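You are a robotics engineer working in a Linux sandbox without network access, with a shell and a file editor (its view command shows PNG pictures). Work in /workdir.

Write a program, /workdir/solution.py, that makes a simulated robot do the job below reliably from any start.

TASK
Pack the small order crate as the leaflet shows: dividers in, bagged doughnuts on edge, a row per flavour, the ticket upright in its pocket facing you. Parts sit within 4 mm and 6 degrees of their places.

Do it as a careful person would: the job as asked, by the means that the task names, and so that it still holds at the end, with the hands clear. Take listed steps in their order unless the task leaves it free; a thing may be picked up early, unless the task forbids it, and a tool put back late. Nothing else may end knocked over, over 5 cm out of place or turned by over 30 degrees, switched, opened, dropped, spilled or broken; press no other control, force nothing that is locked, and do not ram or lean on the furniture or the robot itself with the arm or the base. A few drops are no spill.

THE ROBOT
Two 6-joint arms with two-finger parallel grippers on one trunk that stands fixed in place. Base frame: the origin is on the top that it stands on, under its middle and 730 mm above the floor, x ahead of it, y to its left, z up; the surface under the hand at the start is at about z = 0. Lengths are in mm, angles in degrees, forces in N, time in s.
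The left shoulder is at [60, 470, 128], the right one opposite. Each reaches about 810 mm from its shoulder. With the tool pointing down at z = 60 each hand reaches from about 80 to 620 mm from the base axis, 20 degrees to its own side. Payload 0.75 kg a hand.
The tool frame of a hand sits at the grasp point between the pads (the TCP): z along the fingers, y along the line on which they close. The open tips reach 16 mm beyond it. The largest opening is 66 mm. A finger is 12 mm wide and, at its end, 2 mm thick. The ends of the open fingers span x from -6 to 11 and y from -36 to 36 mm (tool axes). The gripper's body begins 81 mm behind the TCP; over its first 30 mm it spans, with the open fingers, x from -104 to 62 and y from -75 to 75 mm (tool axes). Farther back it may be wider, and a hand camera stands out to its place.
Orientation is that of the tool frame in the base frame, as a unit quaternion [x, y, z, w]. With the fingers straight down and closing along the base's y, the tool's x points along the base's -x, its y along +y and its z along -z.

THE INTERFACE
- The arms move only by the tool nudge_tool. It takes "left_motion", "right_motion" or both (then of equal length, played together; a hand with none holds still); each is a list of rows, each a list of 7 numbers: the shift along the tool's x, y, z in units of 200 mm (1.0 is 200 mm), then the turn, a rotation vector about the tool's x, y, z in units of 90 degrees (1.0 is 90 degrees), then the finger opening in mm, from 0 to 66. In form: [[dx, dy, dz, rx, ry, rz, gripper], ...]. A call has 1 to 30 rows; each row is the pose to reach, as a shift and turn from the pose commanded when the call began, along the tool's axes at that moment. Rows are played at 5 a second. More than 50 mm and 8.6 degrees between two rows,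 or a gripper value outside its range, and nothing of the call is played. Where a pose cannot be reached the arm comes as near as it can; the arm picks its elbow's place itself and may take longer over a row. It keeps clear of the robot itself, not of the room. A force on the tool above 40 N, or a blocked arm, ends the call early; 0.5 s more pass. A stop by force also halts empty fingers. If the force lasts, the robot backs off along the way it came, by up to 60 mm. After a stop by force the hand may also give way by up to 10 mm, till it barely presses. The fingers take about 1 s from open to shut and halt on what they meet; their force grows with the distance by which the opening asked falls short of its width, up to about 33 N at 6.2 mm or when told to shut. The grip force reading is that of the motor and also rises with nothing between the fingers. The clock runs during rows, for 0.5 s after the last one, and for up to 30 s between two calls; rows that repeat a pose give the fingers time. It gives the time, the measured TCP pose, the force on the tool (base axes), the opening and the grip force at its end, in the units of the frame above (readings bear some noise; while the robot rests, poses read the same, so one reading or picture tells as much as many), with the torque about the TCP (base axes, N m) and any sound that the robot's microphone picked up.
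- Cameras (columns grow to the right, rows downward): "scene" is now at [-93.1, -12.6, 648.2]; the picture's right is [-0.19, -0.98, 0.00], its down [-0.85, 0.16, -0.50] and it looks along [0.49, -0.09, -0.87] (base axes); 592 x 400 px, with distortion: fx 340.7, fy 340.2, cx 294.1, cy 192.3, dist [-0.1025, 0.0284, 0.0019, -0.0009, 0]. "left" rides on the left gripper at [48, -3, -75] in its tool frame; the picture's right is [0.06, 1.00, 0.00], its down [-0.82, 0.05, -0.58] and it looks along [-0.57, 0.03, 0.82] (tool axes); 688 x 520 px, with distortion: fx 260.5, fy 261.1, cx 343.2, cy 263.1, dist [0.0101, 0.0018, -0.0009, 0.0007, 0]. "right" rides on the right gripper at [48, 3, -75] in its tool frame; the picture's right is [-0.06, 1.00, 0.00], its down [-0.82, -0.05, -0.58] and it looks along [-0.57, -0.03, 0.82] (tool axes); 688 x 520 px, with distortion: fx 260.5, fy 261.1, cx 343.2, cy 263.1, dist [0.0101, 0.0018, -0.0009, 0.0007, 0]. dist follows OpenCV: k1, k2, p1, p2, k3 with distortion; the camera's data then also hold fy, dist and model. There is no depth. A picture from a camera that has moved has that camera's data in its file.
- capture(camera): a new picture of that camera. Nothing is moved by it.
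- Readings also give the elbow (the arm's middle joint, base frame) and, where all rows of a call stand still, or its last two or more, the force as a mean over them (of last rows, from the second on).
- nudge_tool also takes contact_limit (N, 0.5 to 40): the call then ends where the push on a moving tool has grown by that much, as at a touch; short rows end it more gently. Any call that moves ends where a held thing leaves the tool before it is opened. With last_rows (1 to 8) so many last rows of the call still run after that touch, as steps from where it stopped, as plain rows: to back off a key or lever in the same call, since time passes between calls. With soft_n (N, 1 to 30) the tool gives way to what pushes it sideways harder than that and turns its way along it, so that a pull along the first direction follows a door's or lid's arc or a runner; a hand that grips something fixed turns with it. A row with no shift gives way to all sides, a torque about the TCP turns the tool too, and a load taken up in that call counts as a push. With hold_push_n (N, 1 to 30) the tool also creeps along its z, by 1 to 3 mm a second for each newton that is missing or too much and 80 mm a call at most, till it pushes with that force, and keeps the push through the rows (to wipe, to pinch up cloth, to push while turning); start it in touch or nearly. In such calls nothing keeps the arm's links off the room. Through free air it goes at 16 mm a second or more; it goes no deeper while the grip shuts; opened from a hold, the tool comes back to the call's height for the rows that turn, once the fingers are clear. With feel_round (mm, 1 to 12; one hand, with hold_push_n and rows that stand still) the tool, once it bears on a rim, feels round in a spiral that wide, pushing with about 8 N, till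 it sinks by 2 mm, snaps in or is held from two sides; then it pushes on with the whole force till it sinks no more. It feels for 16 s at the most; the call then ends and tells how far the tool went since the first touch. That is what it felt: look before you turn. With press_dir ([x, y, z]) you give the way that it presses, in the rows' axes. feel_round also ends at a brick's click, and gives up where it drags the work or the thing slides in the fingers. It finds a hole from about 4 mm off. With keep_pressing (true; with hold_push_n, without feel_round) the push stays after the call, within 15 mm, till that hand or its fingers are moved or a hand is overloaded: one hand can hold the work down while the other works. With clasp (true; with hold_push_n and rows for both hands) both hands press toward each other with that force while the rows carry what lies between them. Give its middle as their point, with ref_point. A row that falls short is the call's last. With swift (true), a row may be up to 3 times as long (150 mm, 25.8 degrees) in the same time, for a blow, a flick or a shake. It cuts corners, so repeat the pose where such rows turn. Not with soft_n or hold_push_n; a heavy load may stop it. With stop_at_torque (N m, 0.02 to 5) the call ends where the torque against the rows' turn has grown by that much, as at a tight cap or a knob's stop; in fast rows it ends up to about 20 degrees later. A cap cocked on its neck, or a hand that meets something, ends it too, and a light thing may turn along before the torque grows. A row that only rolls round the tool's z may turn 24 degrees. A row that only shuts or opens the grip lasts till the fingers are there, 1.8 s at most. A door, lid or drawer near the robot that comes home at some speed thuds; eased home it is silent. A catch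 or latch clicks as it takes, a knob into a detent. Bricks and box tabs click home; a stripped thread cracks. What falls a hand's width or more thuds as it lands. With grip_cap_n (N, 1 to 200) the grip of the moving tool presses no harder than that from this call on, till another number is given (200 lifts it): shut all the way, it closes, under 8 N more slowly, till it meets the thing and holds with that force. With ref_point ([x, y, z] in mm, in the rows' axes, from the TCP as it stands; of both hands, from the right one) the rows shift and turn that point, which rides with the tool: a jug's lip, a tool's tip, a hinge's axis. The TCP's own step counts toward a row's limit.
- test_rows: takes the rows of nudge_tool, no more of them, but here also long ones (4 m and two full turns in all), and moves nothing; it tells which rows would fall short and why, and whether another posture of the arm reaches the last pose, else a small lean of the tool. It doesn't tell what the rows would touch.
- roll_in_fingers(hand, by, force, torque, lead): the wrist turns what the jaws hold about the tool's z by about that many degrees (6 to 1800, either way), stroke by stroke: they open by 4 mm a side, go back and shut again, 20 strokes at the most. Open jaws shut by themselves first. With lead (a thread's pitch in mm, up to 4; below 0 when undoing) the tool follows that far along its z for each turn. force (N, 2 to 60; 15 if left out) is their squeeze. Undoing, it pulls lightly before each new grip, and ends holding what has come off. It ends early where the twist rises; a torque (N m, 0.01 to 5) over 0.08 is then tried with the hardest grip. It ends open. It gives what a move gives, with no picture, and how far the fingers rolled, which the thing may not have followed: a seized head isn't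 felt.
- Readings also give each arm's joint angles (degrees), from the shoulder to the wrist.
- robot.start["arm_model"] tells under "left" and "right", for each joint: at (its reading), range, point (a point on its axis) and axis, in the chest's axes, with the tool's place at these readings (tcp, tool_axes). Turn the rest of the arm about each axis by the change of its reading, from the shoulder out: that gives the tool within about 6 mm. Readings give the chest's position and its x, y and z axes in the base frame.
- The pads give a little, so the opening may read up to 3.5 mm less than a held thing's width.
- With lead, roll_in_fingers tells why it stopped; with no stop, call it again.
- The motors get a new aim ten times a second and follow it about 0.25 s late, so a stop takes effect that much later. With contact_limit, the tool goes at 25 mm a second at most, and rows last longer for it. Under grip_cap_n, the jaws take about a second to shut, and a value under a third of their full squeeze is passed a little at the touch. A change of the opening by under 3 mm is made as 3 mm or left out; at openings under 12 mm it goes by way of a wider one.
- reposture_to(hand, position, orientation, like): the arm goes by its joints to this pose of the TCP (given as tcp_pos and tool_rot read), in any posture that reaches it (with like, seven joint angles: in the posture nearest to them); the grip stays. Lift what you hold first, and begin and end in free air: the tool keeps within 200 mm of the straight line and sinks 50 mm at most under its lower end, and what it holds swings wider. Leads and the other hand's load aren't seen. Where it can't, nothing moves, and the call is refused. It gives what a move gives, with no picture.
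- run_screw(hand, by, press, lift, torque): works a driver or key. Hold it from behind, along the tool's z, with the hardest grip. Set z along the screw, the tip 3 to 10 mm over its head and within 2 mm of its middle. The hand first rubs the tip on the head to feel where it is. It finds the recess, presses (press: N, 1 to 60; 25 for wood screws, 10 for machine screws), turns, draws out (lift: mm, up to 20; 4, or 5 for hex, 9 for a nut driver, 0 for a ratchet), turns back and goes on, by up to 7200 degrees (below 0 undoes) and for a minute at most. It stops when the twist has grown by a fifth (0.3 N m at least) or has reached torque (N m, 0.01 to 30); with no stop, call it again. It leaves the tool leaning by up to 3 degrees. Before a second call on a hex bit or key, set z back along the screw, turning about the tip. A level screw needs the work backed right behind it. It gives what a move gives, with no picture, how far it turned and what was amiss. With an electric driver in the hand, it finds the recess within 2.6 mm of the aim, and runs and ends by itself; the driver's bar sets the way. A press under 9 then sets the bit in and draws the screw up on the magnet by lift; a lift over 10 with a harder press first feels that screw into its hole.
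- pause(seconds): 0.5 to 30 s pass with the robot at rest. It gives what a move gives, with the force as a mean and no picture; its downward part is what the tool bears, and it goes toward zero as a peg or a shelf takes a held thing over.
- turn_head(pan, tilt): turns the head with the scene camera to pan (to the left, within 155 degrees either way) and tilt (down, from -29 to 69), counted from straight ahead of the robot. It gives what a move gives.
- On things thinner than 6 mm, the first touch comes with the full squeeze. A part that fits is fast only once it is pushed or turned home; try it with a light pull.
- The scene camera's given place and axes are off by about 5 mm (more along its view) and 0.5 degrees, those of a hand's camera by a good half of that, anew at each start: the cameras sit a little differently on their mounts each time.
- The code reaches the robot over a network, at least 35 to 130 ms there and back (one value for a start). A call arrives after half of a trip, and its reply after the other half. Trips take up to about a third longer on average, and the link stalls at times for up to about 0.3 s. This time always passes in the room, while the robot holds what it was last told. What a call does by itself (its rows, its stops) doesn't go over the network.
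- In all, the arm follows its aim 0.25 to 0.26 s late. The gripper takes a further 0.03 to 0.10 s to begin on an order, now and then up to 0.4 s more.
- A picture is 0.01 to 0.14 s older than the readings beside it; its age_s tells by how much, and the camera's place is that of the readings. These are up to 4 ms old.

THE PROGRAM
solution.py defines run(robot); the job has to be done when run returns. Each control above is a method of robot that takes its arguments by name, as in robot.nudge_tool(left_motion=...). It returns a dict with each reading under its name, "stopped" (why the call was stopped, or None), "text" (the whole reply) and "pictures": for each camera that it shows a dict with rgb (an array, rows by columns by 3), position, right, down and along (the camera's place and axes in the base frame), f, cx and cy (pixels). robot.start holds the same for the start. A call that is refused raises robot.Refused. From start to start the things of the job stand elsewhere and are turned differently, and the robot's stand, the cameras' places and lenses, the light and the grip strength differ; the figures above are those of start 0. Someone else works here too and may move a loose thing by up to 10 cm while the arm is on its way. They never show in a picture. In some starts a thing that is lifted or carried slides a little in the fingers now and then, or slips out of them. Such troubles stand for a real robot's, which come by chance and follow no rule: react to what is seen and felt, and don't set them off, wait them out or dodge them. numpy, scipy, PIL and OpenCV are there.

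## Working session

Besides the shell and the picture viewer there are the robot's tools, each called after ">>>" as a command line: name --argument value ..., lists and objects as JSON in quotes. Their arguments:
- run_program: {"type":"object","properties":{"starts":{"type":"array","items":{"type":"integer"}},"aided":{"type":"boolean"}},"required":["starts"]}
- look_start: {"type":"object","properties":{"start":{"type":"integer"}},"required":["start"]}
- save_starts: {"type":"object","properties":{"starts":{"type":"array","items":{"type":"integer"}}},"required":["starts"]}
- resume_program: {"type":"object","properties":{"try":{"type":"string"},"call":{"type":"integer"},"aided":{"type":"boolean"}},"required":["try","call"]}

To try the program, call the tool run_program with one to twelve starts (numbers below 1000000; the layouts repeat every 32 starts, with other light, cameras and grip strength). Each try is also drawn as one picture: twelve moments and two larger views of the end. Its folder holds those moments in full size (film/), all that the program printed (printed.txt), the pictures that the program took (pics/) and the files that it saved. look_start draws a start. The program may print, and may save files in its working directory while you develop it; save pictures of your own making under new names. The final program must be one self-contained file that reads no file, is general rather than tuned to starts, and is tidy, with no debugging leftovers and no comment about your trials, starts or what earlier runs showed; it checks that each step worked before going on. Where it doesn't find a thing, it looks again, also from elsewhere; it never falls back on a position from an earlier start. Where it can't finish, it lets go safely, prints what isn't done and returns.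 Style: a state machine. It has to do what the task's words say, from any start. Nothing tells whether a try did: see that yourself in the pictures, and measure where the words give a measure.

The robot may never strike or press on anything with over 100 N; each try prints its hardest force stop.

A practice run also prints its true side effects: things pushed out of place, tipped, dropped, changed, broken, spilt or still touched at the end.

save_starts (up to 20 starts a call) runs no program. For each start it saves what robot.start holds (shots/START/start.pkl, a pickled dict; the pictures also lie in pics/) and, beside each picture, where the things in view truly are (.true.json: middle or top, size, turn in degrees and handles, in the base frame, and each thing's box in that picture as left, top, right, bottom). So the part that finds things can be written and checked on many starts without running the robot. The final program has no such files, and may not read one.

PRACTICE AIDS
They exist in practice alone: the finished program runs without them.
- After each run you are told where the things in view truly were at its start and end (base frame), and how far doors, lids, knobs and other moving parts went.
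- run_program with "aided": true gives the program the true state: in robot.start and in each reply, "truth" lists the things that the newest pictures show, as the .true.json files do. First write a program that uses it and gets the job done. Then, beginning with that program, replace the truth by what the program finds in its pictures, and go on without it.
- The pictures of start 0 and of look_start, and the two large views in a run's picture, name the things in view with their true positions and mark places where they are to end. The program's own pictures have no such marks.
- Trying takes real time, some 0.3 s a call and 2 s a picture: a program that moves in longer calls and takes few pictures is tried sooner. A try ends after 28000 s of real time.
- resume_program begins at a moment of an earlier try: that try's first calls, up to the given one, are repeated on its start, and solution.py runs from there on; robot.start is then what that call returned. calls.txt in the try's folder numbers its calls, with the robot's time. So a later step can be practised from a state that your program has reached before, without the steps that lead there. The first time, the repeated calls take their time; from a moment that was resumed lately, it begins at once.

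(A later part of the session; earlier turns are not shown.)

```bash
cd /workdir && cat parts/p1_geometry.py parts/p2_kinematics.py parts/p3_vision.py
```

```text
"""Packs the small order crate: dividers, three rows of doughnuts, the ticket.

Lengths are in mm and angles in degrees. A pose is a 4x4 matrix, and a small change of
a pose is a 6-vector (shift, rotation vector) in the axes of that pose.
"""
from collections import namedtuple
from contextlib import suppress
from functools import cached_property
from itertools import product

import cv2
import numpy as np
from scipy.optimize import linear_sum_assignment
from scipy.spatial.transform import Rotation

# ---------------------------------------------------------------------------- geometry

X, Y, Z = np.eye(3)
RAD = np.pi / 180
inv = np.linalg.inv
norm = np.linalg.norm


def frame(position=(0, 0, 0), axes=np.eye(3)):
    pose = np.eye(4)
    pose[:3, :3], pose[:3, 3] = axes, position
    return pose


def shift(x=0.0, y=0.0, z=0.0):
    return frame((x, y, z))


def turn(axis, angle):
    """A turn about the x (0), y (1) or z (2) axis."""
    pose = np.eye(4)
    i, j = (axis + 1) % 3, (axis + 2) % 3
    pose[i, i] = pose[j, j] = np.cos(angle * RAD)
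    pose[j, i] = np.sin(angle * RAD)
    pose[i, j] = -pose[j, i]
    return pose


def standing(x, y, z, yaw):
    return shift(x, y, z) @ turn(2, yaw)


def yaw_of(pose):
    return np.arctan2(pose[1, 0], pose[0, 0]) / RAD


def wrap(angle, period=360):
    return (angle + period / 2) % period - period / 2


def apply(pose, points):
    return np.asarray(points, float) @ pose[:3, :3].T + pose[:3, 3]


def moved(change):
    return frame(change[:3], cv2.Rodrigues(np.asarray(change[3:], float) * RAD)[0])


def change_of(pose):
    return np.r_[pose[:3, 3], Rotation.from_matrix(pose[:3, :3]).as_rotvec(degrees=True)]


def between(a, b):
    return change_of(inv(a) @ b)


def carry(pose):
    """The matrix that takes small changes from the axes of `pose` to those it is given in."""
    axes, matrix = pose[:3, :3], np.zeros((6, 6))
    matrix[:3, :3] = matrix[3:, 3:] = axes
    matrix[:3, 3:] = np.cross(pose[:3, 3], axes.T).T * RAD
    return matrix


def spread(*sigmas):
    return np.diag(np.square(sigmas, dtype=float))


def ramp(value, low, high):
    """0 at `low`, 1 at `high`, clipped beyond."""
    return np.clip((value - low) / (high - low), 0, 1)


def unit(vectors):
    return vectors / (norm(vectors, axis=-1, keepdims=True) + 1e-9)


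# ---------------------------------------------------------------------------- the arms' geometry

SIDES = ("left", "right")
SHOULDERS = {"left": np.array([60.0, 470, 128]), "right": np.array([60.0, -470, 128])}
UPPER_ARM, FOREARM, HAND = np.array([59.55, 0, 300]), 300.0, 199.7
JOINT_LOW = np.array([-170, -99, 20, -170, 12, -170])
JOINT_HIGH = np.array([170, 66, 172, 170, 122, 170])
DOWN = turn(1, 180)


def links(side, joints):
    """The frames of the shoulder, the elbow, the wrist and the tool."""
    shoulder = frame(SHOULDERS[side]) @ turn(2, joints[0]) @ turn(1, joints[1])
    elbow = shoulder @ frame(UPPER_ARM) @ turn(1, joints[2])
    wrist = elbow @ shift(z=FOREARM) @ turn(2, joints[3]) @ turn(1, joints[4])
    return shoulder, elbow, wrist, wrist @ turn(2, joints[5]) @ shift(z=HAND)


def tool_at(side, joints):
    return links(side, joints)[-1]


def joints_at(side, tool):
    """The elbow-up posture for a pose of the tool; the arm is stretched where that is too far."""
    wrist = tool[:3, 3] - HAND * tool[:3, 2] - SHOULDERS[side]
    upper, kink = norm(UPPER_ARM), np.arctan2(UPPER_ARM[0], UPPER_ARM[2])
    bend = np.arccos(np.clip((wrist @ wrist - upper ** 2 - FOREARM ** 2) / (2 * upper * FOREARM), -1, 1))
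    lean = np.arctan2(norm(wrist[:2]), wrist[2]) - np.arctan2(FOREARM * np.sin(bend), upper + FOREARM * np.cos(bend))
    waist, shoulder, elbow = np.array([np.arctan2(wrist[1], wrist[0]), lean - kink, bend + kink]) / RAD
    rest = (turn(2, waist) @ turn(1, shoulder + elbow)).T @ tool
    hand = np.arctan2(rest[1, 2], rest[0, 2]), np.arccos(np.clip(rest[2, 2], -1, 1)), np.arctan2(rest[2, 1], -rest[2, 0])
    return np.r_[waist, shoulder, elbow, np.array(hand) / RAD]


def within_limits(joints):
    return bool(((joints > JOINT_LOW) & (joints < JOINT_HIGH)).all())


def reading_of(reply, side):
    return frame(reply[f"{side}_tcp_pos"], Rotation.from_quat(reply[f"{side}_tool_rot"]).as_matrix())


class Calibration:
    """A Kalman filter over what the readings leave out, and over the crate's place.

    For each arm it holds the error of its foot, of its joints' zeros and of its camera's mount,
    and for the head that of its camera's mount.
    """
    ARM = [1.5, 1.5, 1.5, 0.35, 0.35, 0.1, 1.2, 0.5, 0.7, 3.0, 1.0, 2.5, 2.0, 2.3, 3.3, 0.2, 0.2, 0.2]
    FOOT, ZEROS, MOUNT = slice(0, 6), slice(6, 12), slice(12, 18)
    HEAD, CRATE = slice(36, 42), slice(42, 45)
    UNMODELLED = spread(0.6, 0.6, 0.6, 0.13, 0.13, 0.13)

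    def __init__(self, mounts):
        self.mounts = mounts
        self.state = np.zeros(45)
        self.doubt = spread(*self.ARM, *self.ARM, 3.5, 3.5, 7, 0.55, 0.55, 0.5, 1, 1, 1)

    def part(self, side, which):
        return self.state[18 * SIDES.index(side):][which]

    def tool(self, side, joints):
        return moved(self.part(side, self.FOOT)) @ tool_at(side, joints + self.part(side, self.ZEROS))

    def joints(self, side, tool):
        return joints_at(side, inv(moved(self.part(side, self.FOOT))) @ tool) - self.part(side, self.ZEROS)

    def mount(self, side):
        return self.mounts[side] @ moved(self.part(side, self.MOUNT))

    def camera(self, view):
        if view.camera == "scene":
            return view.stated @ moved(self.state[self.HEAD])
        joints = joints_at(view.camera, view.stated @ inv(self.mounts[view.camera]))
        return self.tool(view.camera, joints) @ self.mount(view.camera)

    def correct(self, view):
        view.pose, view.doubt, _ = self.expect(lambda: self.camera(view), self.UNMODELLED)
        return view

    def crate(self):
        x, y, yaw = self.state[self.CRATE]
        return standing(x, y, 0, yaw)

    def set_crate(self, pose, sigma, sigma_yaw):
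        self.state[self.CRATE] = *pose[:2, 3], yaw_of(pose)
        self.doubt[self.CRATE, :] = self.doubt[:, self.CRATE] = 0
        self.loosen_crate(sigma, sigma_yaw)

    def loosen_crate(self, sigma, sigma_yaw):
        self.doubt[self.CRATE, self.CRATE] += spread(sigma, sigma, sigma_yaw)

    def expect(self, model, noise):
        """The pose that `model` gives for the present state, its doubt, and its slopes over the state."""
        pose, slopes = model(), np.zeros((6, len(self.state)))
        for k in range(len(self.state)):
            self.state[k] += 0.01
            slopes[:, k] = between(pose, model()) / 0.01
            self.state[k] -= 0.01
        return pose, slopes @ self.doubt @ slopes.T + noise, slopes

    def learn(self, expected, seen):
        """Takes in a fit that began from what `expect` gave."""
        pose, doubt, slopes = expected
        gain = self.doubt @ slopes.T @ inv(doubt)
        self.state += gain @ between(pose, seen.pose)
        self.doubt -= gain @ (doubt - seen.doubt) @ gain.T


# ---------------------------------------------------------------------------- pictures

TABLE_TINT = np.array([-0.205, -0.095])   # log(red / green), log(blue / green) against grey
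TABLE_GREEN = 105.0


class Balance:
    """One camera's colour cast and brightness, learnt from the table and the grey things."""
    BIN, REACH = 0.0125, 0.8

    def __init__(self):
        self.counts = self.greens = 0

    def correct(self, rgb):
        pixels = cv2.blur(rgb.astype(np.float32), (4, 4))[::4, ::4].reshape(-1, 3)
        pixels = pixels[(pixels.max(1) > 45) & (pixels.max(1) < 245)]
        tint = np.log((pixels[:, [0, 2]] + 8) / (pixels[:, 1:2] + 8))
        bins = dict(bins=round(2 * self.REACH / self.BIN), range=[(-self.REACH, self.REACH)] * 2)
        self.counts = self.counts + np.histogram2d(*tint.T, **bins)[0]
        self.greens = self.greens + np.histogram2d(*tint.T, weights=pixels[:, 1], **bins)[0]
        counts = cv2.GaussianBlur(self.counts, (0, 0), 1.5) + 1e-6
        offset = np.round(TABLE_TINT / self.BIN).astype(int)
        both = np.sqrt(counts) * np.sqrt(np.roll(counts, -offset, (0, 1)))
        peak = np.array(np.unravel_index(both.argmax(), both.shape))
        table = tuple(peak + offset)
        green = cv2.GaussianBlur(self.greens, (0, 0), 1.5)[table] / counts[table]
        red, blue = np.exp(-((peak + 0.5) * self.BIN - self.REACH))
        gains = np.array([red, 1, blue]) * TABLE_GREEN / np.clip(green, 50, 160)
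        return (rgb * gains).astype(np.float32)


class View:
    """A picture with its camera, and maps that tell how much each pixel looks like a material."""

    def __init__(self, camera, picture, balance):
        self.camera = camera
        axes = np.array([picture["right"], picture["down"], picture["along"]], float).T
        self.stated = frame(picture["position"], Rotation.from_matrix(axes).as_matrix())
        self.pose, self.doubt = self.stated, spread(0, 0, 0, 0, 0, 0)
        self.focal = np.array([picture["f"], picture.get("fy", picture["f"])], float)
        self.centre = np.array([picture["cx"], picture["cy"]], float)
        self.dist = np.array(picture.get("dist", [0] * 5), float)
        self.rgb = cv2.GaussianBlur(balance.correct(picture["rgb"]), (0, 0), 0.7)
        self.size = np.array(self.rgb.shape[1::-1])
        self.maps = {}

    def pixels(self, points):
        """Where points, given in the camera's axes, show in the picture."""
        depth = np.maximum(points[..., 2], 1)
        x, y = points[..., 0] / depth, points[..., 1] / depth
        k1, k2, p1, p2, k3 = self.dist
        r = np.minimum(x * x + y * y, 4)
        radial = 1 + r * (k1 + r * (k2 + r * k3))
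        return np.stack([x * radial + 2 * p1 * x * y + p2 * (r + 2 * x * x),
                         y * radial + p1 * (r + 2 * y * y) + 2 * p2 * x * y], -1) * self.focal + self.centre

    def project(self, points):
        return self.pixels(apply(inv(self.pose), points))

    def ground(self, pixels, height):
        """The points at that height which show at these pixels."""
        matrix = np.array([[self.focal[0], 0, self.centre[0]], [0, self.focal[1], self.centre[1]], [0, 0, 1]])
        flat = cv2.undistortPoints(np.asarray(pixels, float).reshape(-1, 1, 2), matrix, self.dist)[:, 0]
        rays = np.c_[flat, np.ones(len(flat))] @ self.pose[:3, :3].T
        return self.pose[:3, 3] + rays * ((height - self.pose[2, 3]) / np.minimum(rays[:, 2:], -1e-3))

    def sample(self, name, pixels, outside=0.0):
        flat = np.asarray(pixels, np.float32).reshape(-1, 2)
        flat = np.r_[flat, np.zeros((-len(flat) % 256 + 256, 2), np.float32)].reshape(-1, 256, 2)
        values = cv2.remap(self[name], flat, None, cv2.INTER_LINEAR, borderValue=outside)
        return values.ravel()[:np.size(pixels) // 2].reshape(np.shape(pixels)[:-1])

    @cached_property
    def tints(self):
        red, green, blue = np.moveaxis(np.log(self.rgb + 8), 2, 0)
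        return red - green, blue - green, self.rgb.max(2)

    def __getitem__(self, name):
        if name not in self.maps:
            self.maps[name] = np.asarray(MAPS[name](self, *self.tints), np.float32)
        return self.maps[name]


def grown(mask, pixels):
    disc = cv2.getStructuringElement(cv2.MORPH_ELLIPSE, (2 * abs(pixels) + 1,) * 2)
    return (cv2.dilate if pixels > 0 else cv2.erode)(np.asarray(mask, np.uint8), disc)


# Each map is made from the view, log(red / green), log(blue / green) and the brightest channel.
MAPS = {
    "light": lambda v, r, b, top: np.log(v.rgb.mean(2) + 15) * 4,
    "bright": lambda v, r, b, top: top / 60,
    "nothing": lambda v, r, b, top: 0 * top,
    "table": lambda v, r, b, top: ramp(r, -0.05, -0.16) * ramp(b, 0.12, 0.0) * ramp(top, 25, 40),
    "not table": lambda v, r, b, top: 1 - v["table"],
    "blue": lambda v, r, b, top: ramp(b - r, 0.3, 0.8) * ramp(r, 0, -0.15),
    "warm": lambda v, r, b, top: ramp(r - b, 0.1, 0.7) * ramp(top, 25, 40),
    "bun": lambda v, r, b, top: ramp(b, -0.15, -0.45) * ramp(r, -0.05, 0.05) * ramp(r, 0.42, 0.28) * ramp(top, 45, 70),
    "strawberry": lambda v, r, b, top: ramp(r, 0.5, 1.0) * ramp(b, 0.45, 0.25),
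    "chocolate": lambda v, r, b, top: (ramp(r + b / 2, 0.03, 0.22) * ramp(r, 0.8, 0.6) * ramp(b, 0.2, 0.05)
                                       * ramp(top, 135, 105) * ramp(top, 18, 30)),
    "pineapple": lambda v, r, b, top: ramp(b, -0.75, -1.5) * ramp(r, 0.45, 0.3),
    "blueberry": lambda v, r, b, top: ramp(b, 0.2, 0.55) * ramp(r, 0, 0.25),
    "wood": lambda v, r, b, top: ramp(r, 0.1, 0.28) * ramp(r, 0.8, 0.65) * ramp(b, -0.1, -0.28) * ramp(b, -1.0, -0.8),
    "paper": lambda v, r, b, top: np.log(v.rgb.min(2) + 15) * 3,
    "coloured": lambda v, r, b, top: ramp(np.hypot(r, b), 0.3, 0.5),
    "robot": lambda v, r, b, top: grown(grown((top < 48) & (np.hypot(r, b) < 0.25), -3), 6),
    "not crate": lambda v, r, b, top: np.maximum(v["robot"], grown(v["coloured"] > 0.5, 2)),
}

# ---------------------------------------------------------------------------- fitting shapes to pictures

# Points on edges of a shape, the edges' directions, the directions in which `feature` is higher
# (zero: either way) and the map that tells where they may be hidden.
Edges = namedtuple("Edges", "points along inward feature cover")
Fit = namedtuple("Fit", "pose doubt score share")


def lines(segments, feature, cover="robot", spacing=5.0):
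    """Edges from (start, end, inward) triples."""
    start, end, inward = np.moveaxis(np.asarray(segments, float).reshape(-1, 3, 3), 1, 0)
    counts = np.maximum(1, np.round(norm(end - start, axis=1) / spacing)).astype(int)
    which = np.repeat(np.arange(len(counts)), counts)
    share = (np.arange(len(which)) - (np.cumsum(counts) - counts)[which] + 0.5) / counts[which]
    return Edges(start[which] + share[:, None] * (end - start)[which], unit(end - start)[which], inward[which], feature, cover)


def outline(corners, eye, feature, spacing=5.0, cover="robot"):
    """The silhouette of the convex body with these corners."""
    middle = corners.mean(0)
    ahead = unit(middle - eye)
    right = unit(np.cross(ahead, [0.3, 0.9, 0.1]))
    sight = (corners - eye) @ np.array([right, np.cross(ahead, right), ahead]).T
    hull = cv2.convexHull((1000 * sight[:, :2] / np.maximum(sight[:, 2:], 1)).astype(np.float32), returnPoints=False)
    start = corners[hull[:, 0]]
    end = np.roll(start, 1, 0)
    return lines(np.stack([start, end, unit(middle - (start + end) / 2)], 1), feature, cover, spacing)


def only(edges, keep):
    return Edges(*(part[keep] for part in edges[:3]), *edges[3:])


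def find_edges(view, edges, pose, reach):
    """Seeks each edge within `reach` pixels across its expected place.

    Gives, for the points in sight, the offsets found, the edges' strengths (0 to 1) and how the
    expected places depend on the pose.
    """
    points = apply(pose, edges.points)
    at = view.pixels(points)
    seen = (points[:, 2] > 15) & (view.sample(edges.cover, at, 1) < 0.5) & (abs(at - view.size / 2) < view.size / 2 - 4).all(1)
    edges, points, at = only(edges, seen), points[seen], at[seen]
    across = unit(view.pixels(points + edges.along @ pose[:3, :3].T) - at)[:, ::-1] * [-1, 1]
    side = np.sign(((view.pixels(points + edges.inward @ pose[:3, :3].T) - at) * across).sum(1))[:, None]
    steps = np.arange(-reach - 1, reach + 1.1, 0.5)
    comb = at[:, None] + steps[:, None] * across[:, None]
    profile, hidden = view.sample(edges.feature, comb), view.sample(edges.cover, comb, 1) > 0
    slope = profile[:, 4:] - profile[:, :-4]
    slope = np.where(side == 0, abs(slope), slope * side) * ~(hidden[:, 4:] | hidden[:, :-4])
    steps = steps[2:-2]
    best = (np.minimum(slope, 0.7) + 0.1 * slope - 0.25 * abs(steps) / reach).argmax(1).clip(1, len(steps) - 2)
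    before, peak, after = (slope[np.arange(len(best)), best + k] for k in (-1, 0, 1))
    offset = steps[best] + 0.5 * np.clip(0.5 * (before - after) / np.minimum(before - 2 * peak + after, -1e-6), -1, 1)
    gain = across * view.focal / points[:, 2:]
    pull = np.c_[gain, -(gain * points[:, :2]).sum(1) / points[:, 2]] @ pose[:3, :3]
    return offset, ramp(peak, 0.1, 0.4), np.c_[pull, np.cross(edges.points, pull) * RAD]


def track(view, shape, pose, guess, weight, reaches):
    """Pulls a pose (in the camera's axes) onto the edges, held to `guess` with `weight`."""
    for reach in reaches:
        found = [find_edges(view, edges, pose, reach) for edges in shape(inv(pose)[:3, 3])]
        offset, strength, slopes = (np.concatenate(part) for part in zip(*found))
        drift, step = between(guess, pose), np.zeros(6)
        for _ in range(4):
            miss = offset - slopes @ step
            trust = strength / (1 + (miss / (0.3 * reach)) ** 2) ** 2 / (1 + 0.6 * reach) ** 2
            known = slopes.T @ (slopes * trust[:, None]) + weight
            step = np.linalg.solve(known, slopes.T @ (trust * offset) - weight @ drift)
        pose = pose @ moved(step)
    match = strength * np.exp(-(miss / (0.5 * reach)) ** 2)
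    score = (match - 0.25).sum() - 0.5 * (drift + step) @ weight @ (drift + step)
    return Fit(pose, inv(known), score, match.sum() / max(len(match), 10))


def fit(view, shape, guess, doubt, rough=None, rounds=2):
    """The best pose, in the camera's axes, of a shape that is expected at `guess` with `doubt`.

    A shape is a function from the eye's place, in the shape's axes, to a list of Edges.
    Rounds of random starts are drawn in turn from the doubt and from near the best pose so far.
    """
    weight, random = inv(doubt), np.random.default_rng(0)
    slopes = np.concatenate([find_edges(view, edges, guess, 2)[2] for edges in shape(inv(guess)[:3, 3])])
    blur = np.sqrt(((slopes @ doubt) * slopes).sum() / max(len(slopes), 1))
    reaches = [reach for reach in (24, 14, 8, 5, 3) if reach <= max(2 * blur, 5)]
    fine = (7, 5, 3, 2, 2) if blur > 3 else (3, 2, 2)
    best = track(view, shape, guess, guess, weight, (*reaches[:-2], *fine))
    for k in range(rounds):
        centre, scale = (best.pose, 0.3) if k % 3 else (guess, 1)
        starts = [track(view, rough or shape, centre @ moved(change), guess, weight, reaches)
                  for change in random.multivariate_normal(np.zeros(6), doubt * scale, 10)]
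        starts = sorted(starts, key=lambda start: -start.score)[:3]
        best = max([best] + [track(view, shape, start.pose, guess, weight, fine) for start in starts], key=lambda f: f.score)
    return best


def locate(view, shape, guess, doubt, rough=None, rounds=2):
    """Like `fit`, but with both poses in the base frame and the camera's own doubt added."""
    guess = inv(view.pose) @ guess
    lever = carry(inv(guess))
    found = fit(view, shape, guess, doubt + lever @ view.doubt @ lever.T, rough, rounds)
    return found._replace(pose=view.pose @ found.pose)


def on_table(sigma, sigma_yaw, sigma_height=0.5):
    """The doubt about a thing that is known to stand upright."""
    return spread(sigma, sigma, sigma_height, 0.3, 0.3, sigma_yaw)
```

```bash
cd /workdir && cat parts/p4_shapes.py parts/p5_search.py
```

```text
# ---------------------------------------------------------------------------- the things' shapes

# The crate's origin is on the table under its middle; x runs along it, y toward the pocket.
CRATE = np.array([125.0, 96.5, 69.0])     # half length, half width, height
WALL, SLOT_X = 3.0, 41.5


def crate_walls():
    """Each wall's outward normal, its direction, its distance from the middle and its half length."""
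    return [(sign * np.eye(3)[k], np.eye(3)[1 - k], CRATE[k], CRATE[1 - k]) for k in (0, 1) for sign in (-1, 1)]


def crate_edges():
    """The rim, the feet of the walls, and the windows and ribs with the normals of their faces."""
    top, rim, feet, detail, faces = Z * CRATE[2], [], [], [], []
    for out, way, far, half in crate_walls():
        rim.append((out * far - way * half + top, out * far + way * half + top, -out))
        rim.append((out * (far - WALL) - way * (half - WALL) + top, out * (far - WALL) + way * (half - WALL) + top, out))
        feet.append((out * far - way * half, out * far + way * half, Z))
        count, pitch, width = (10, 16.05, 12.07) if out[0] else (14, 15.54, 11.66)
        for column, row, face in product((np.arange(count) - (count - 1) / 2) * pitch, range(3), (out, -out)):
            if out[0] or abs(abs(column) - SLOT_X) > 14:
                sill = out * far + (face - out) * WALL / 2 + way * column + Z * (17 + 15.38 * row)
                side, up = way * width / 2, Z * 11.4
                detail += [(sill - side, sill + side, -face), (sill - side + up, sill + side + up, 0 * Z)]
                detail += [(sill + k * side + up / 2, sill + k * side + up, 0 * Z) for k in (-1, 1)]
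                faces += [(face, face), (face, face), (face, -way), (face, way)]
    for x, sign, k in product((-SLOT_X, SLOT_X), (-1, 1), (-1, 1)):
        back, front = sign * (CRATE[1] - WALL), sign * (CRATE[1] - WALL - 7)
        for half, inward in ((6.1, -k * X), (3.9, k * X)):
            detail.append(((x + k * half, back, CRATE[2]), (x + k * half, front, CRATE[2]), inward))
            faces.append((Z, Z))
        for low, (half, face) in product(range(10, 60, 10), ((6.1, -k * X), (2.4, k * X))):
            detail.append(((x + k * half, front, low), (x + k * half, front, low + 10), 0 * Z))
            faces.append((-sign * Y, face))
    return (lines(rim, "light", "not crate"), lines(feet, "not table", "not crate", 8),
            lines(detail, "light", "not crate", 99), np.array(faces))


CRATE_RIM, CRATE_FEET, CRATE_DETAIL, CRATE_FACES = crate_edges()


def crate_outline(eye):
    points = CRATE_FEET.points
    facing = ((abs(points[:, :2]) > CRATE[:2] - 0.1) & (eye[:2] * np.sign(points[:, :2]) > CRATE[:2] + 10)).any(1)
    return [CRATE_RIM, only(CRATE_FEET, facing)]


def crate_shape(eye):
    points = CRATE_DETAIL.points
    sight = unit(eye - points)
    facing = (np.einsum("nij,nj->ni", CRATE_FACES, sight) > [0.2, 0.02]).all(1)
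    at_rim = points[:, :2] + sight[:, :2] * ((CRATE[2] - points[:, 2:]) / np.maximum(sight[:, 2:], 0.01))
    inside = (abs(points[:, :2]) < CRATE[:2] - 1).all(1)
    return crate_outline(eye) + [only(CRATE_DETAIL, facing & (~inside | (abs(at_rim) < CRATE[:2] - WALL).all(1)))]


# The tip, the inner and the outer edge of a finger as its camera sees them; y counts from the pad.
FINGER = np.array([[(10.3, -0.1, 16.55), (4.9, -0.05, 16.85), -Y],
                   [(-3.0, 0.42, 11.6), (-24.44, 6.44, -46.8), -Y],
                   [(9.44, 3.2, 13.24), (18.61, 24.07, -33.41), Y]])


def finger_shape(opening):
    finger = FINGER + np.array([1, 1, 0])[:, None] * Y * opening / 2
    edges = lines(np.r_[finger, finger * [1, -1, 1]], "bright", "nothing", 2.0)
    return lambda eye: [edges]


def box(half_x, half_y, low, high):
    return np.array(list(product((-half_x, half_x), (-half_y, half_y), (low, high))), float)


# A part's origin is its middle; x runs along it, y through its faces and z up.
FLAVOURS = ("strawberry", "chocolate", "pineapple", "blueberry")
DOUGHNUT = box(36, 20.5, -36, 36)
BUN = np.array([(radius * np.cos(angle), side * y, radius * np.sin(angle))
                for radius, y in ((34.0, 4), (31.5, 11), (25, 16), (15, 18.5)) for side in (-1, 1)
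                for angle in np.arange(0, 360, 10) * RAD])
BAND_HALF_WIDTH = 10.5
BAND_FOLD = np.array([(20.0, 20.0), (19.0, 25.0), (16.5, 30.7), (12.0, 35.0)])


def doughnut_shape(flavour):
    """The bun's silhouette and the edges of the band that is folded over its top."""
    fold = np.r_[BAND_FOLD, BAND_FOLD[::-1] * [-1, 1]] @ np.array([Y, Z])
    wing = X * BAND_HALF_WIDTH
    normals = unit(np.cross(X, fold[:-1] - fold[1:]))
    sides = np.array([[(a + k * wing, b + k * wing, -k * X) for k in (-1, 1)] for a, b in zip(fold, fold[1:])])
    folds = np.array([(point - wing, point + wing, inward) for point, inward in zip(fold[1:], -normals[1:] - normals[:-1])])

    def shape(eye):
        facing = (unit(eye - fold[1:]) * normals).sum(1) > 0.05
        bun = outline(BUN, eye, "warm", 3.5)
        bare = (abs(bun.points[:, 0]) > BAND_HALF_WIDTH + 7) | (bun.points[:, 2] < -10)
        band = np.r_[sides[facing].reshape(-1, 3, 3), folds[facing[:-1] != facing[1:]]]
        return [only(bun, bare), lines(band, flavour, spacing=2.5)]
    return shape


DIVIDER, DIVIDER_HOLDER, DIVIDER_PITCH = box(92.5, 2, -38, 38), box(60, 38, -46, -20), 40.0
TICKET, TICKET_BLOCK = box(35, 1, -31, 31), box(39, 20, -39, -15)
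TRAY = box(86, 95, 4, 16)


def corners(body, eye, feature, count):
    """A box's edges along y, for an eye that is near and looks along its x: all that then fix its x and z."""
    middle, across = body.mean(0), Y * body[:, 1].max() / 2
    rims, creases = [], []
    for corner in body[body[:, 1] > 0] * (1, 0, 1) if 3 * abs(eye[1]) < norm(eye) < 320 else []:
        facing = (unit(eye - corner) * np.sign(corner - middle) > 0.05).sum()
        rims += [(corner - across, corner + across, unit(middle - corner))] * int(facing == 1)
        creases += [(corner - across, corner + across, 0 * Z)] * int(facing == 2)
    return [lines(group, name, "nothing", 2 * across[1] / count) for group, name in ((rims, feature), (creases, "light"))]


def divider_shape(eye):
    side = Y * np.sign(eye[1])
    crease = [(2 * side + (-90, 0, 38), 2 * side + (90, 0, 38), -side)] if abs(eye[1]) > 8 else []
    return [outline(DIVIDER, eye, "blue", 3), lines(crease, "light"), *corners(DIVIDER, eye, "blue", 8)]


def divider_pair_shape(eye):
    return [edges._replace(points=edges.points + offset)
            for offset in np.outer((-0.5, 0.5), Y * DIVIDER_PITCH) for edges in divider_shape(eye - offset)]


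def ticket_shape(eye):
    return [outline(TICKET, eye, "paper", 2), *corners(TICKET, eye, "paper", 8)]


def ticket_in_block_shape(eye):
    block = outline(TICKET_BLOCK, eye, "wood", 3)
    crossing = block.points + (eye - block.points) * (block.points[:, 1:2] / (block.points[:, 1:2] - eye[1] + 1e-9))
    hidden = (block.points[:, 1] * eye[1] < 0) & (abs(eye[1]) > 1) & (abs(crossing) < TICKET[-1] + 2).all(1)
    return [*(only(edges, edges.points[:, 2] > -13) for edges in ticket_shape(eye)),
            only(block, ~hidden), corners(TICKET_BLOCK, eye, "wood", 10)[1]]


def held_card_shape(body, feature):
    """A card as the camera of the hand that holds it sees it: a strip, of which mainly the ends tell."""
    return lambda eye: [outline(body, eye, feature, 16), corners(body, eye, feature, 10)[0]]


def tray_shape(eye):
    return [outline(TRAY, eye, "not table", 5, "not crate")]


# ---------------------------------------------------------------------------- finding things on the table

CELL = 5.0
GRID = np.stack(np.meshgrid(np.arange(-200, 850, CELL), np.arange(-1000, 800, CELL), [0.0], indexing="ij"), -1)[:, :, 0]


def upright(pose, height=None):
    return standing(pose[0, 3], pose[1, 3], pose[2, 3] if height is None else height, yaw_of(pose))


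def gap(a, b):
    """The distance along the table between two poses."""
    return norm(a[:2, 3] - b[:2, 3])


def covers(body, pose, other):
    """Whether the middle of `other` lies over a box-shaped body."""
    return bool((abs(apply(inv(pose), other[:3, 3])) < body.max(0))[:2].all())


def distinct(fits, apart):
    """The fits from the best down, without those that lie near a better one."""
    kept = []
    for found in sorted(fits, key=lambda f: -f.score):
        if all(gap(found.pose, other.pose) > apart for other in kept):
            kept.append(found)
    return kept


def blobs(view, name, height, least, most=np.inf):
    """The middles of the patches of a material whose areas (mm², at that height) lie in a range."""
    _, _, stats, centres = cv2.connectedComponentsWithStats((view[name] > 0.5).astype(np.uint8))
    if len(centres) < 2:
        return []
    middles = view.ground(centres[1:], height)
    areas = stats[1:, cv2.CC_STAT_AREA] * (apply(inv(view.pose), middles)[:, 2] / view.focal[0]) ** 2
    keep = (areas > least) & (areas < most) & (middles > GRID[0, 0] - Z).all(1) & (middles[:, :2] < GRID[-1, -1, :2]).all(1)
    return list(middles[keep][np.argsort(-areas[keep])])


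def rectangles(view, half_x, half_y, height, count):
    """Poses at which a rectangle of this size best covers something that lies clear on the table."""
    taken = view.sample("not table", view.project(GRID[::2, ::2] + Z * height), 0.5)
    cells = np.stack(np.meshgrid(*[np.arange(-20, 21) * 2 * CELL] * 2, [0.0], indexing="ij"), -1)[:, :, 0]
    yaws, scores = np.arange(0, 180, 10), []
    for yaw in yaws:
        beyond = (abs(apply(turn(2, -yaw), cells)[..., :2]) - (half_x, half_y)).max(-1)
        inside, around = beyond < 0, (beyond > 8) & (beyond < 35)
        scores.append(cv2.filter2D(taken, -1, 2 * inside / inside.sum() - around / around.sum()))
    scores, poses = np.array(scores), []
    for _ in range(count):
        k, i, j = np.unravel_index(scores.argmax(), scores.shape)
        poses.append(standing(*GRID[2 * i, 2 * j], yaws[k]))
        scores[abs(wrap(yaws - yaws[k], 180)) < 35, max(i - 5, 0):i + 6, max(j - 5, 0):j + 6] = 0
    return poses


def find_crate(view):
    fits = [locate(view, crate_outline, seed, on_table(12, 5)) for seed in rectangles(view, 130, 102, 45, 8)]
    best = max(fits, key=lambda f: f.score)
    return upright(best.pose, 0) if best.score > 25 else None


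def shown(view, name, pose, centre, half):
    """How much of a box-shaped spot of a thing shows as that material."""
    spots = np.array(list(product(np.linspace(-1, 1, 4), repeat=3))) * half + centre
    return view.sample(name, view.project(apply(pose, spots))).mean()


def search(view, shape, seeds, doubt, likeness, least, apart):
    """The fits, best first, whose edges and colours together score over `least`."""
    def rated(seed, rounds):
        found = locate(view, shape, seed, doubt, rounds=rounds)
        return found._replace(pose=upright(found.pose, seed[2, 3]), score=found.share * likeness(view, found.pose))

    fits = [found for found in distinct([rated(seed, 0) for seed in seeds], apart) if found.score > least / 3]
    return [found for found in distinct(fits + [rated(found.pose, 2) for found in fits[:5]], apart) if found.score > least]


def seeds_at(middles, height, step):
    return [standing(x, y, height, yaw) for x, y, _ in middles for yaw in range(0, 180, step)]


def find_trays(view, crate):
    def likeness(view, pose):
        around = sorted(shown(view, "table", pose, 115 * way, 70 * abs(way[[1, 0, 2]]) + 5 * abs(way)) for way in (X, -X, Y, -Y))
        return (1 - shown(view, "table", pose, 10 * Z, (75, 85, 0))) * ramp(around[1], 0.05, 0.3)

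    seeds = [seed for seed in rectangles(view, 86, 95, 10, 20) if 170 < gap(seed, crate) < 450]
    return search(view, tray_shape, seeds, on_table(14, 6), likeness, 0.35, 160)


def doughnut_likeness(flavour):
    def likeness(view, pose):
        shoulders = sorted(shown(view, "bun", pose, (x, 0, 18), (4, 7, 0)) for x in (-22, 22))
        return np.sqrt(shown(view, flavour, pose, 34 * Z, (7, 7, 0)) * np.dot(shoulders, (0.3, 0.7)))
    return likeness


def divider_likeness(view, pose):
    return shown(view, "blue", pose, 15 * Z, (80, 0, 18))


def ticket_likeness(view, pose):
    side = np.sign(apply(inv(pose), view.pose[:3, 3])[1])
    card = np.prod([1 - shown(view, name, pose, 24 * Z, (25, 0, 4)) for name in ("coloured", "table")])
    no_divider = ramp(shown(view, "blue", pose, 10 * Z, (50, 30, 20)), 0.04, 0.01)
    return np.sqrt(card * no_divider * shown(view, "wood", pose, (0, 14 * side, -17), (34, 3, 0)))


def find_doughnuts(view, flavour):
    middles = blobs(view, flavour, 68, 90, 3000)[:14] + blobs(view, flavour, 50, 300, 3000)[:8]
    return search(view, doughnut_shape(flavour), seeds_at(middles, 37, 30), on_table(11, 15, 2), doughnut_likeness(flavour), 0.25, 35)


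def divider_offsets(count):
    return DIVIDER_PITCH * (np.arange(count) - (count - 1) / 2)


def find_dividers(view, count):
    """The fits of a group of one or two dividers that stand side by side."""
    def likeness(view, pose):
        return min(divider_likeness(view, pose @ shift(y=offset)) for offset in divider_offsets(count))

    seeds = seeds_at(blobs(view, "blue", 55, 100)[:5], 46, 15)
    return search(view, divider_pair_shape if count == 2 else divider_shape, seeds, on_table(22, 10), likeness, 0.15, 60)


def find_tickets(view):
    seeds = seeds_at(blobs(view, "wood", 12, 500, 9000)[:10], 39, 30)
    return search(view, ticket_in_block_shape, seeds, on_table(15, 15), ticket_likeness, 0.3, 50)
```

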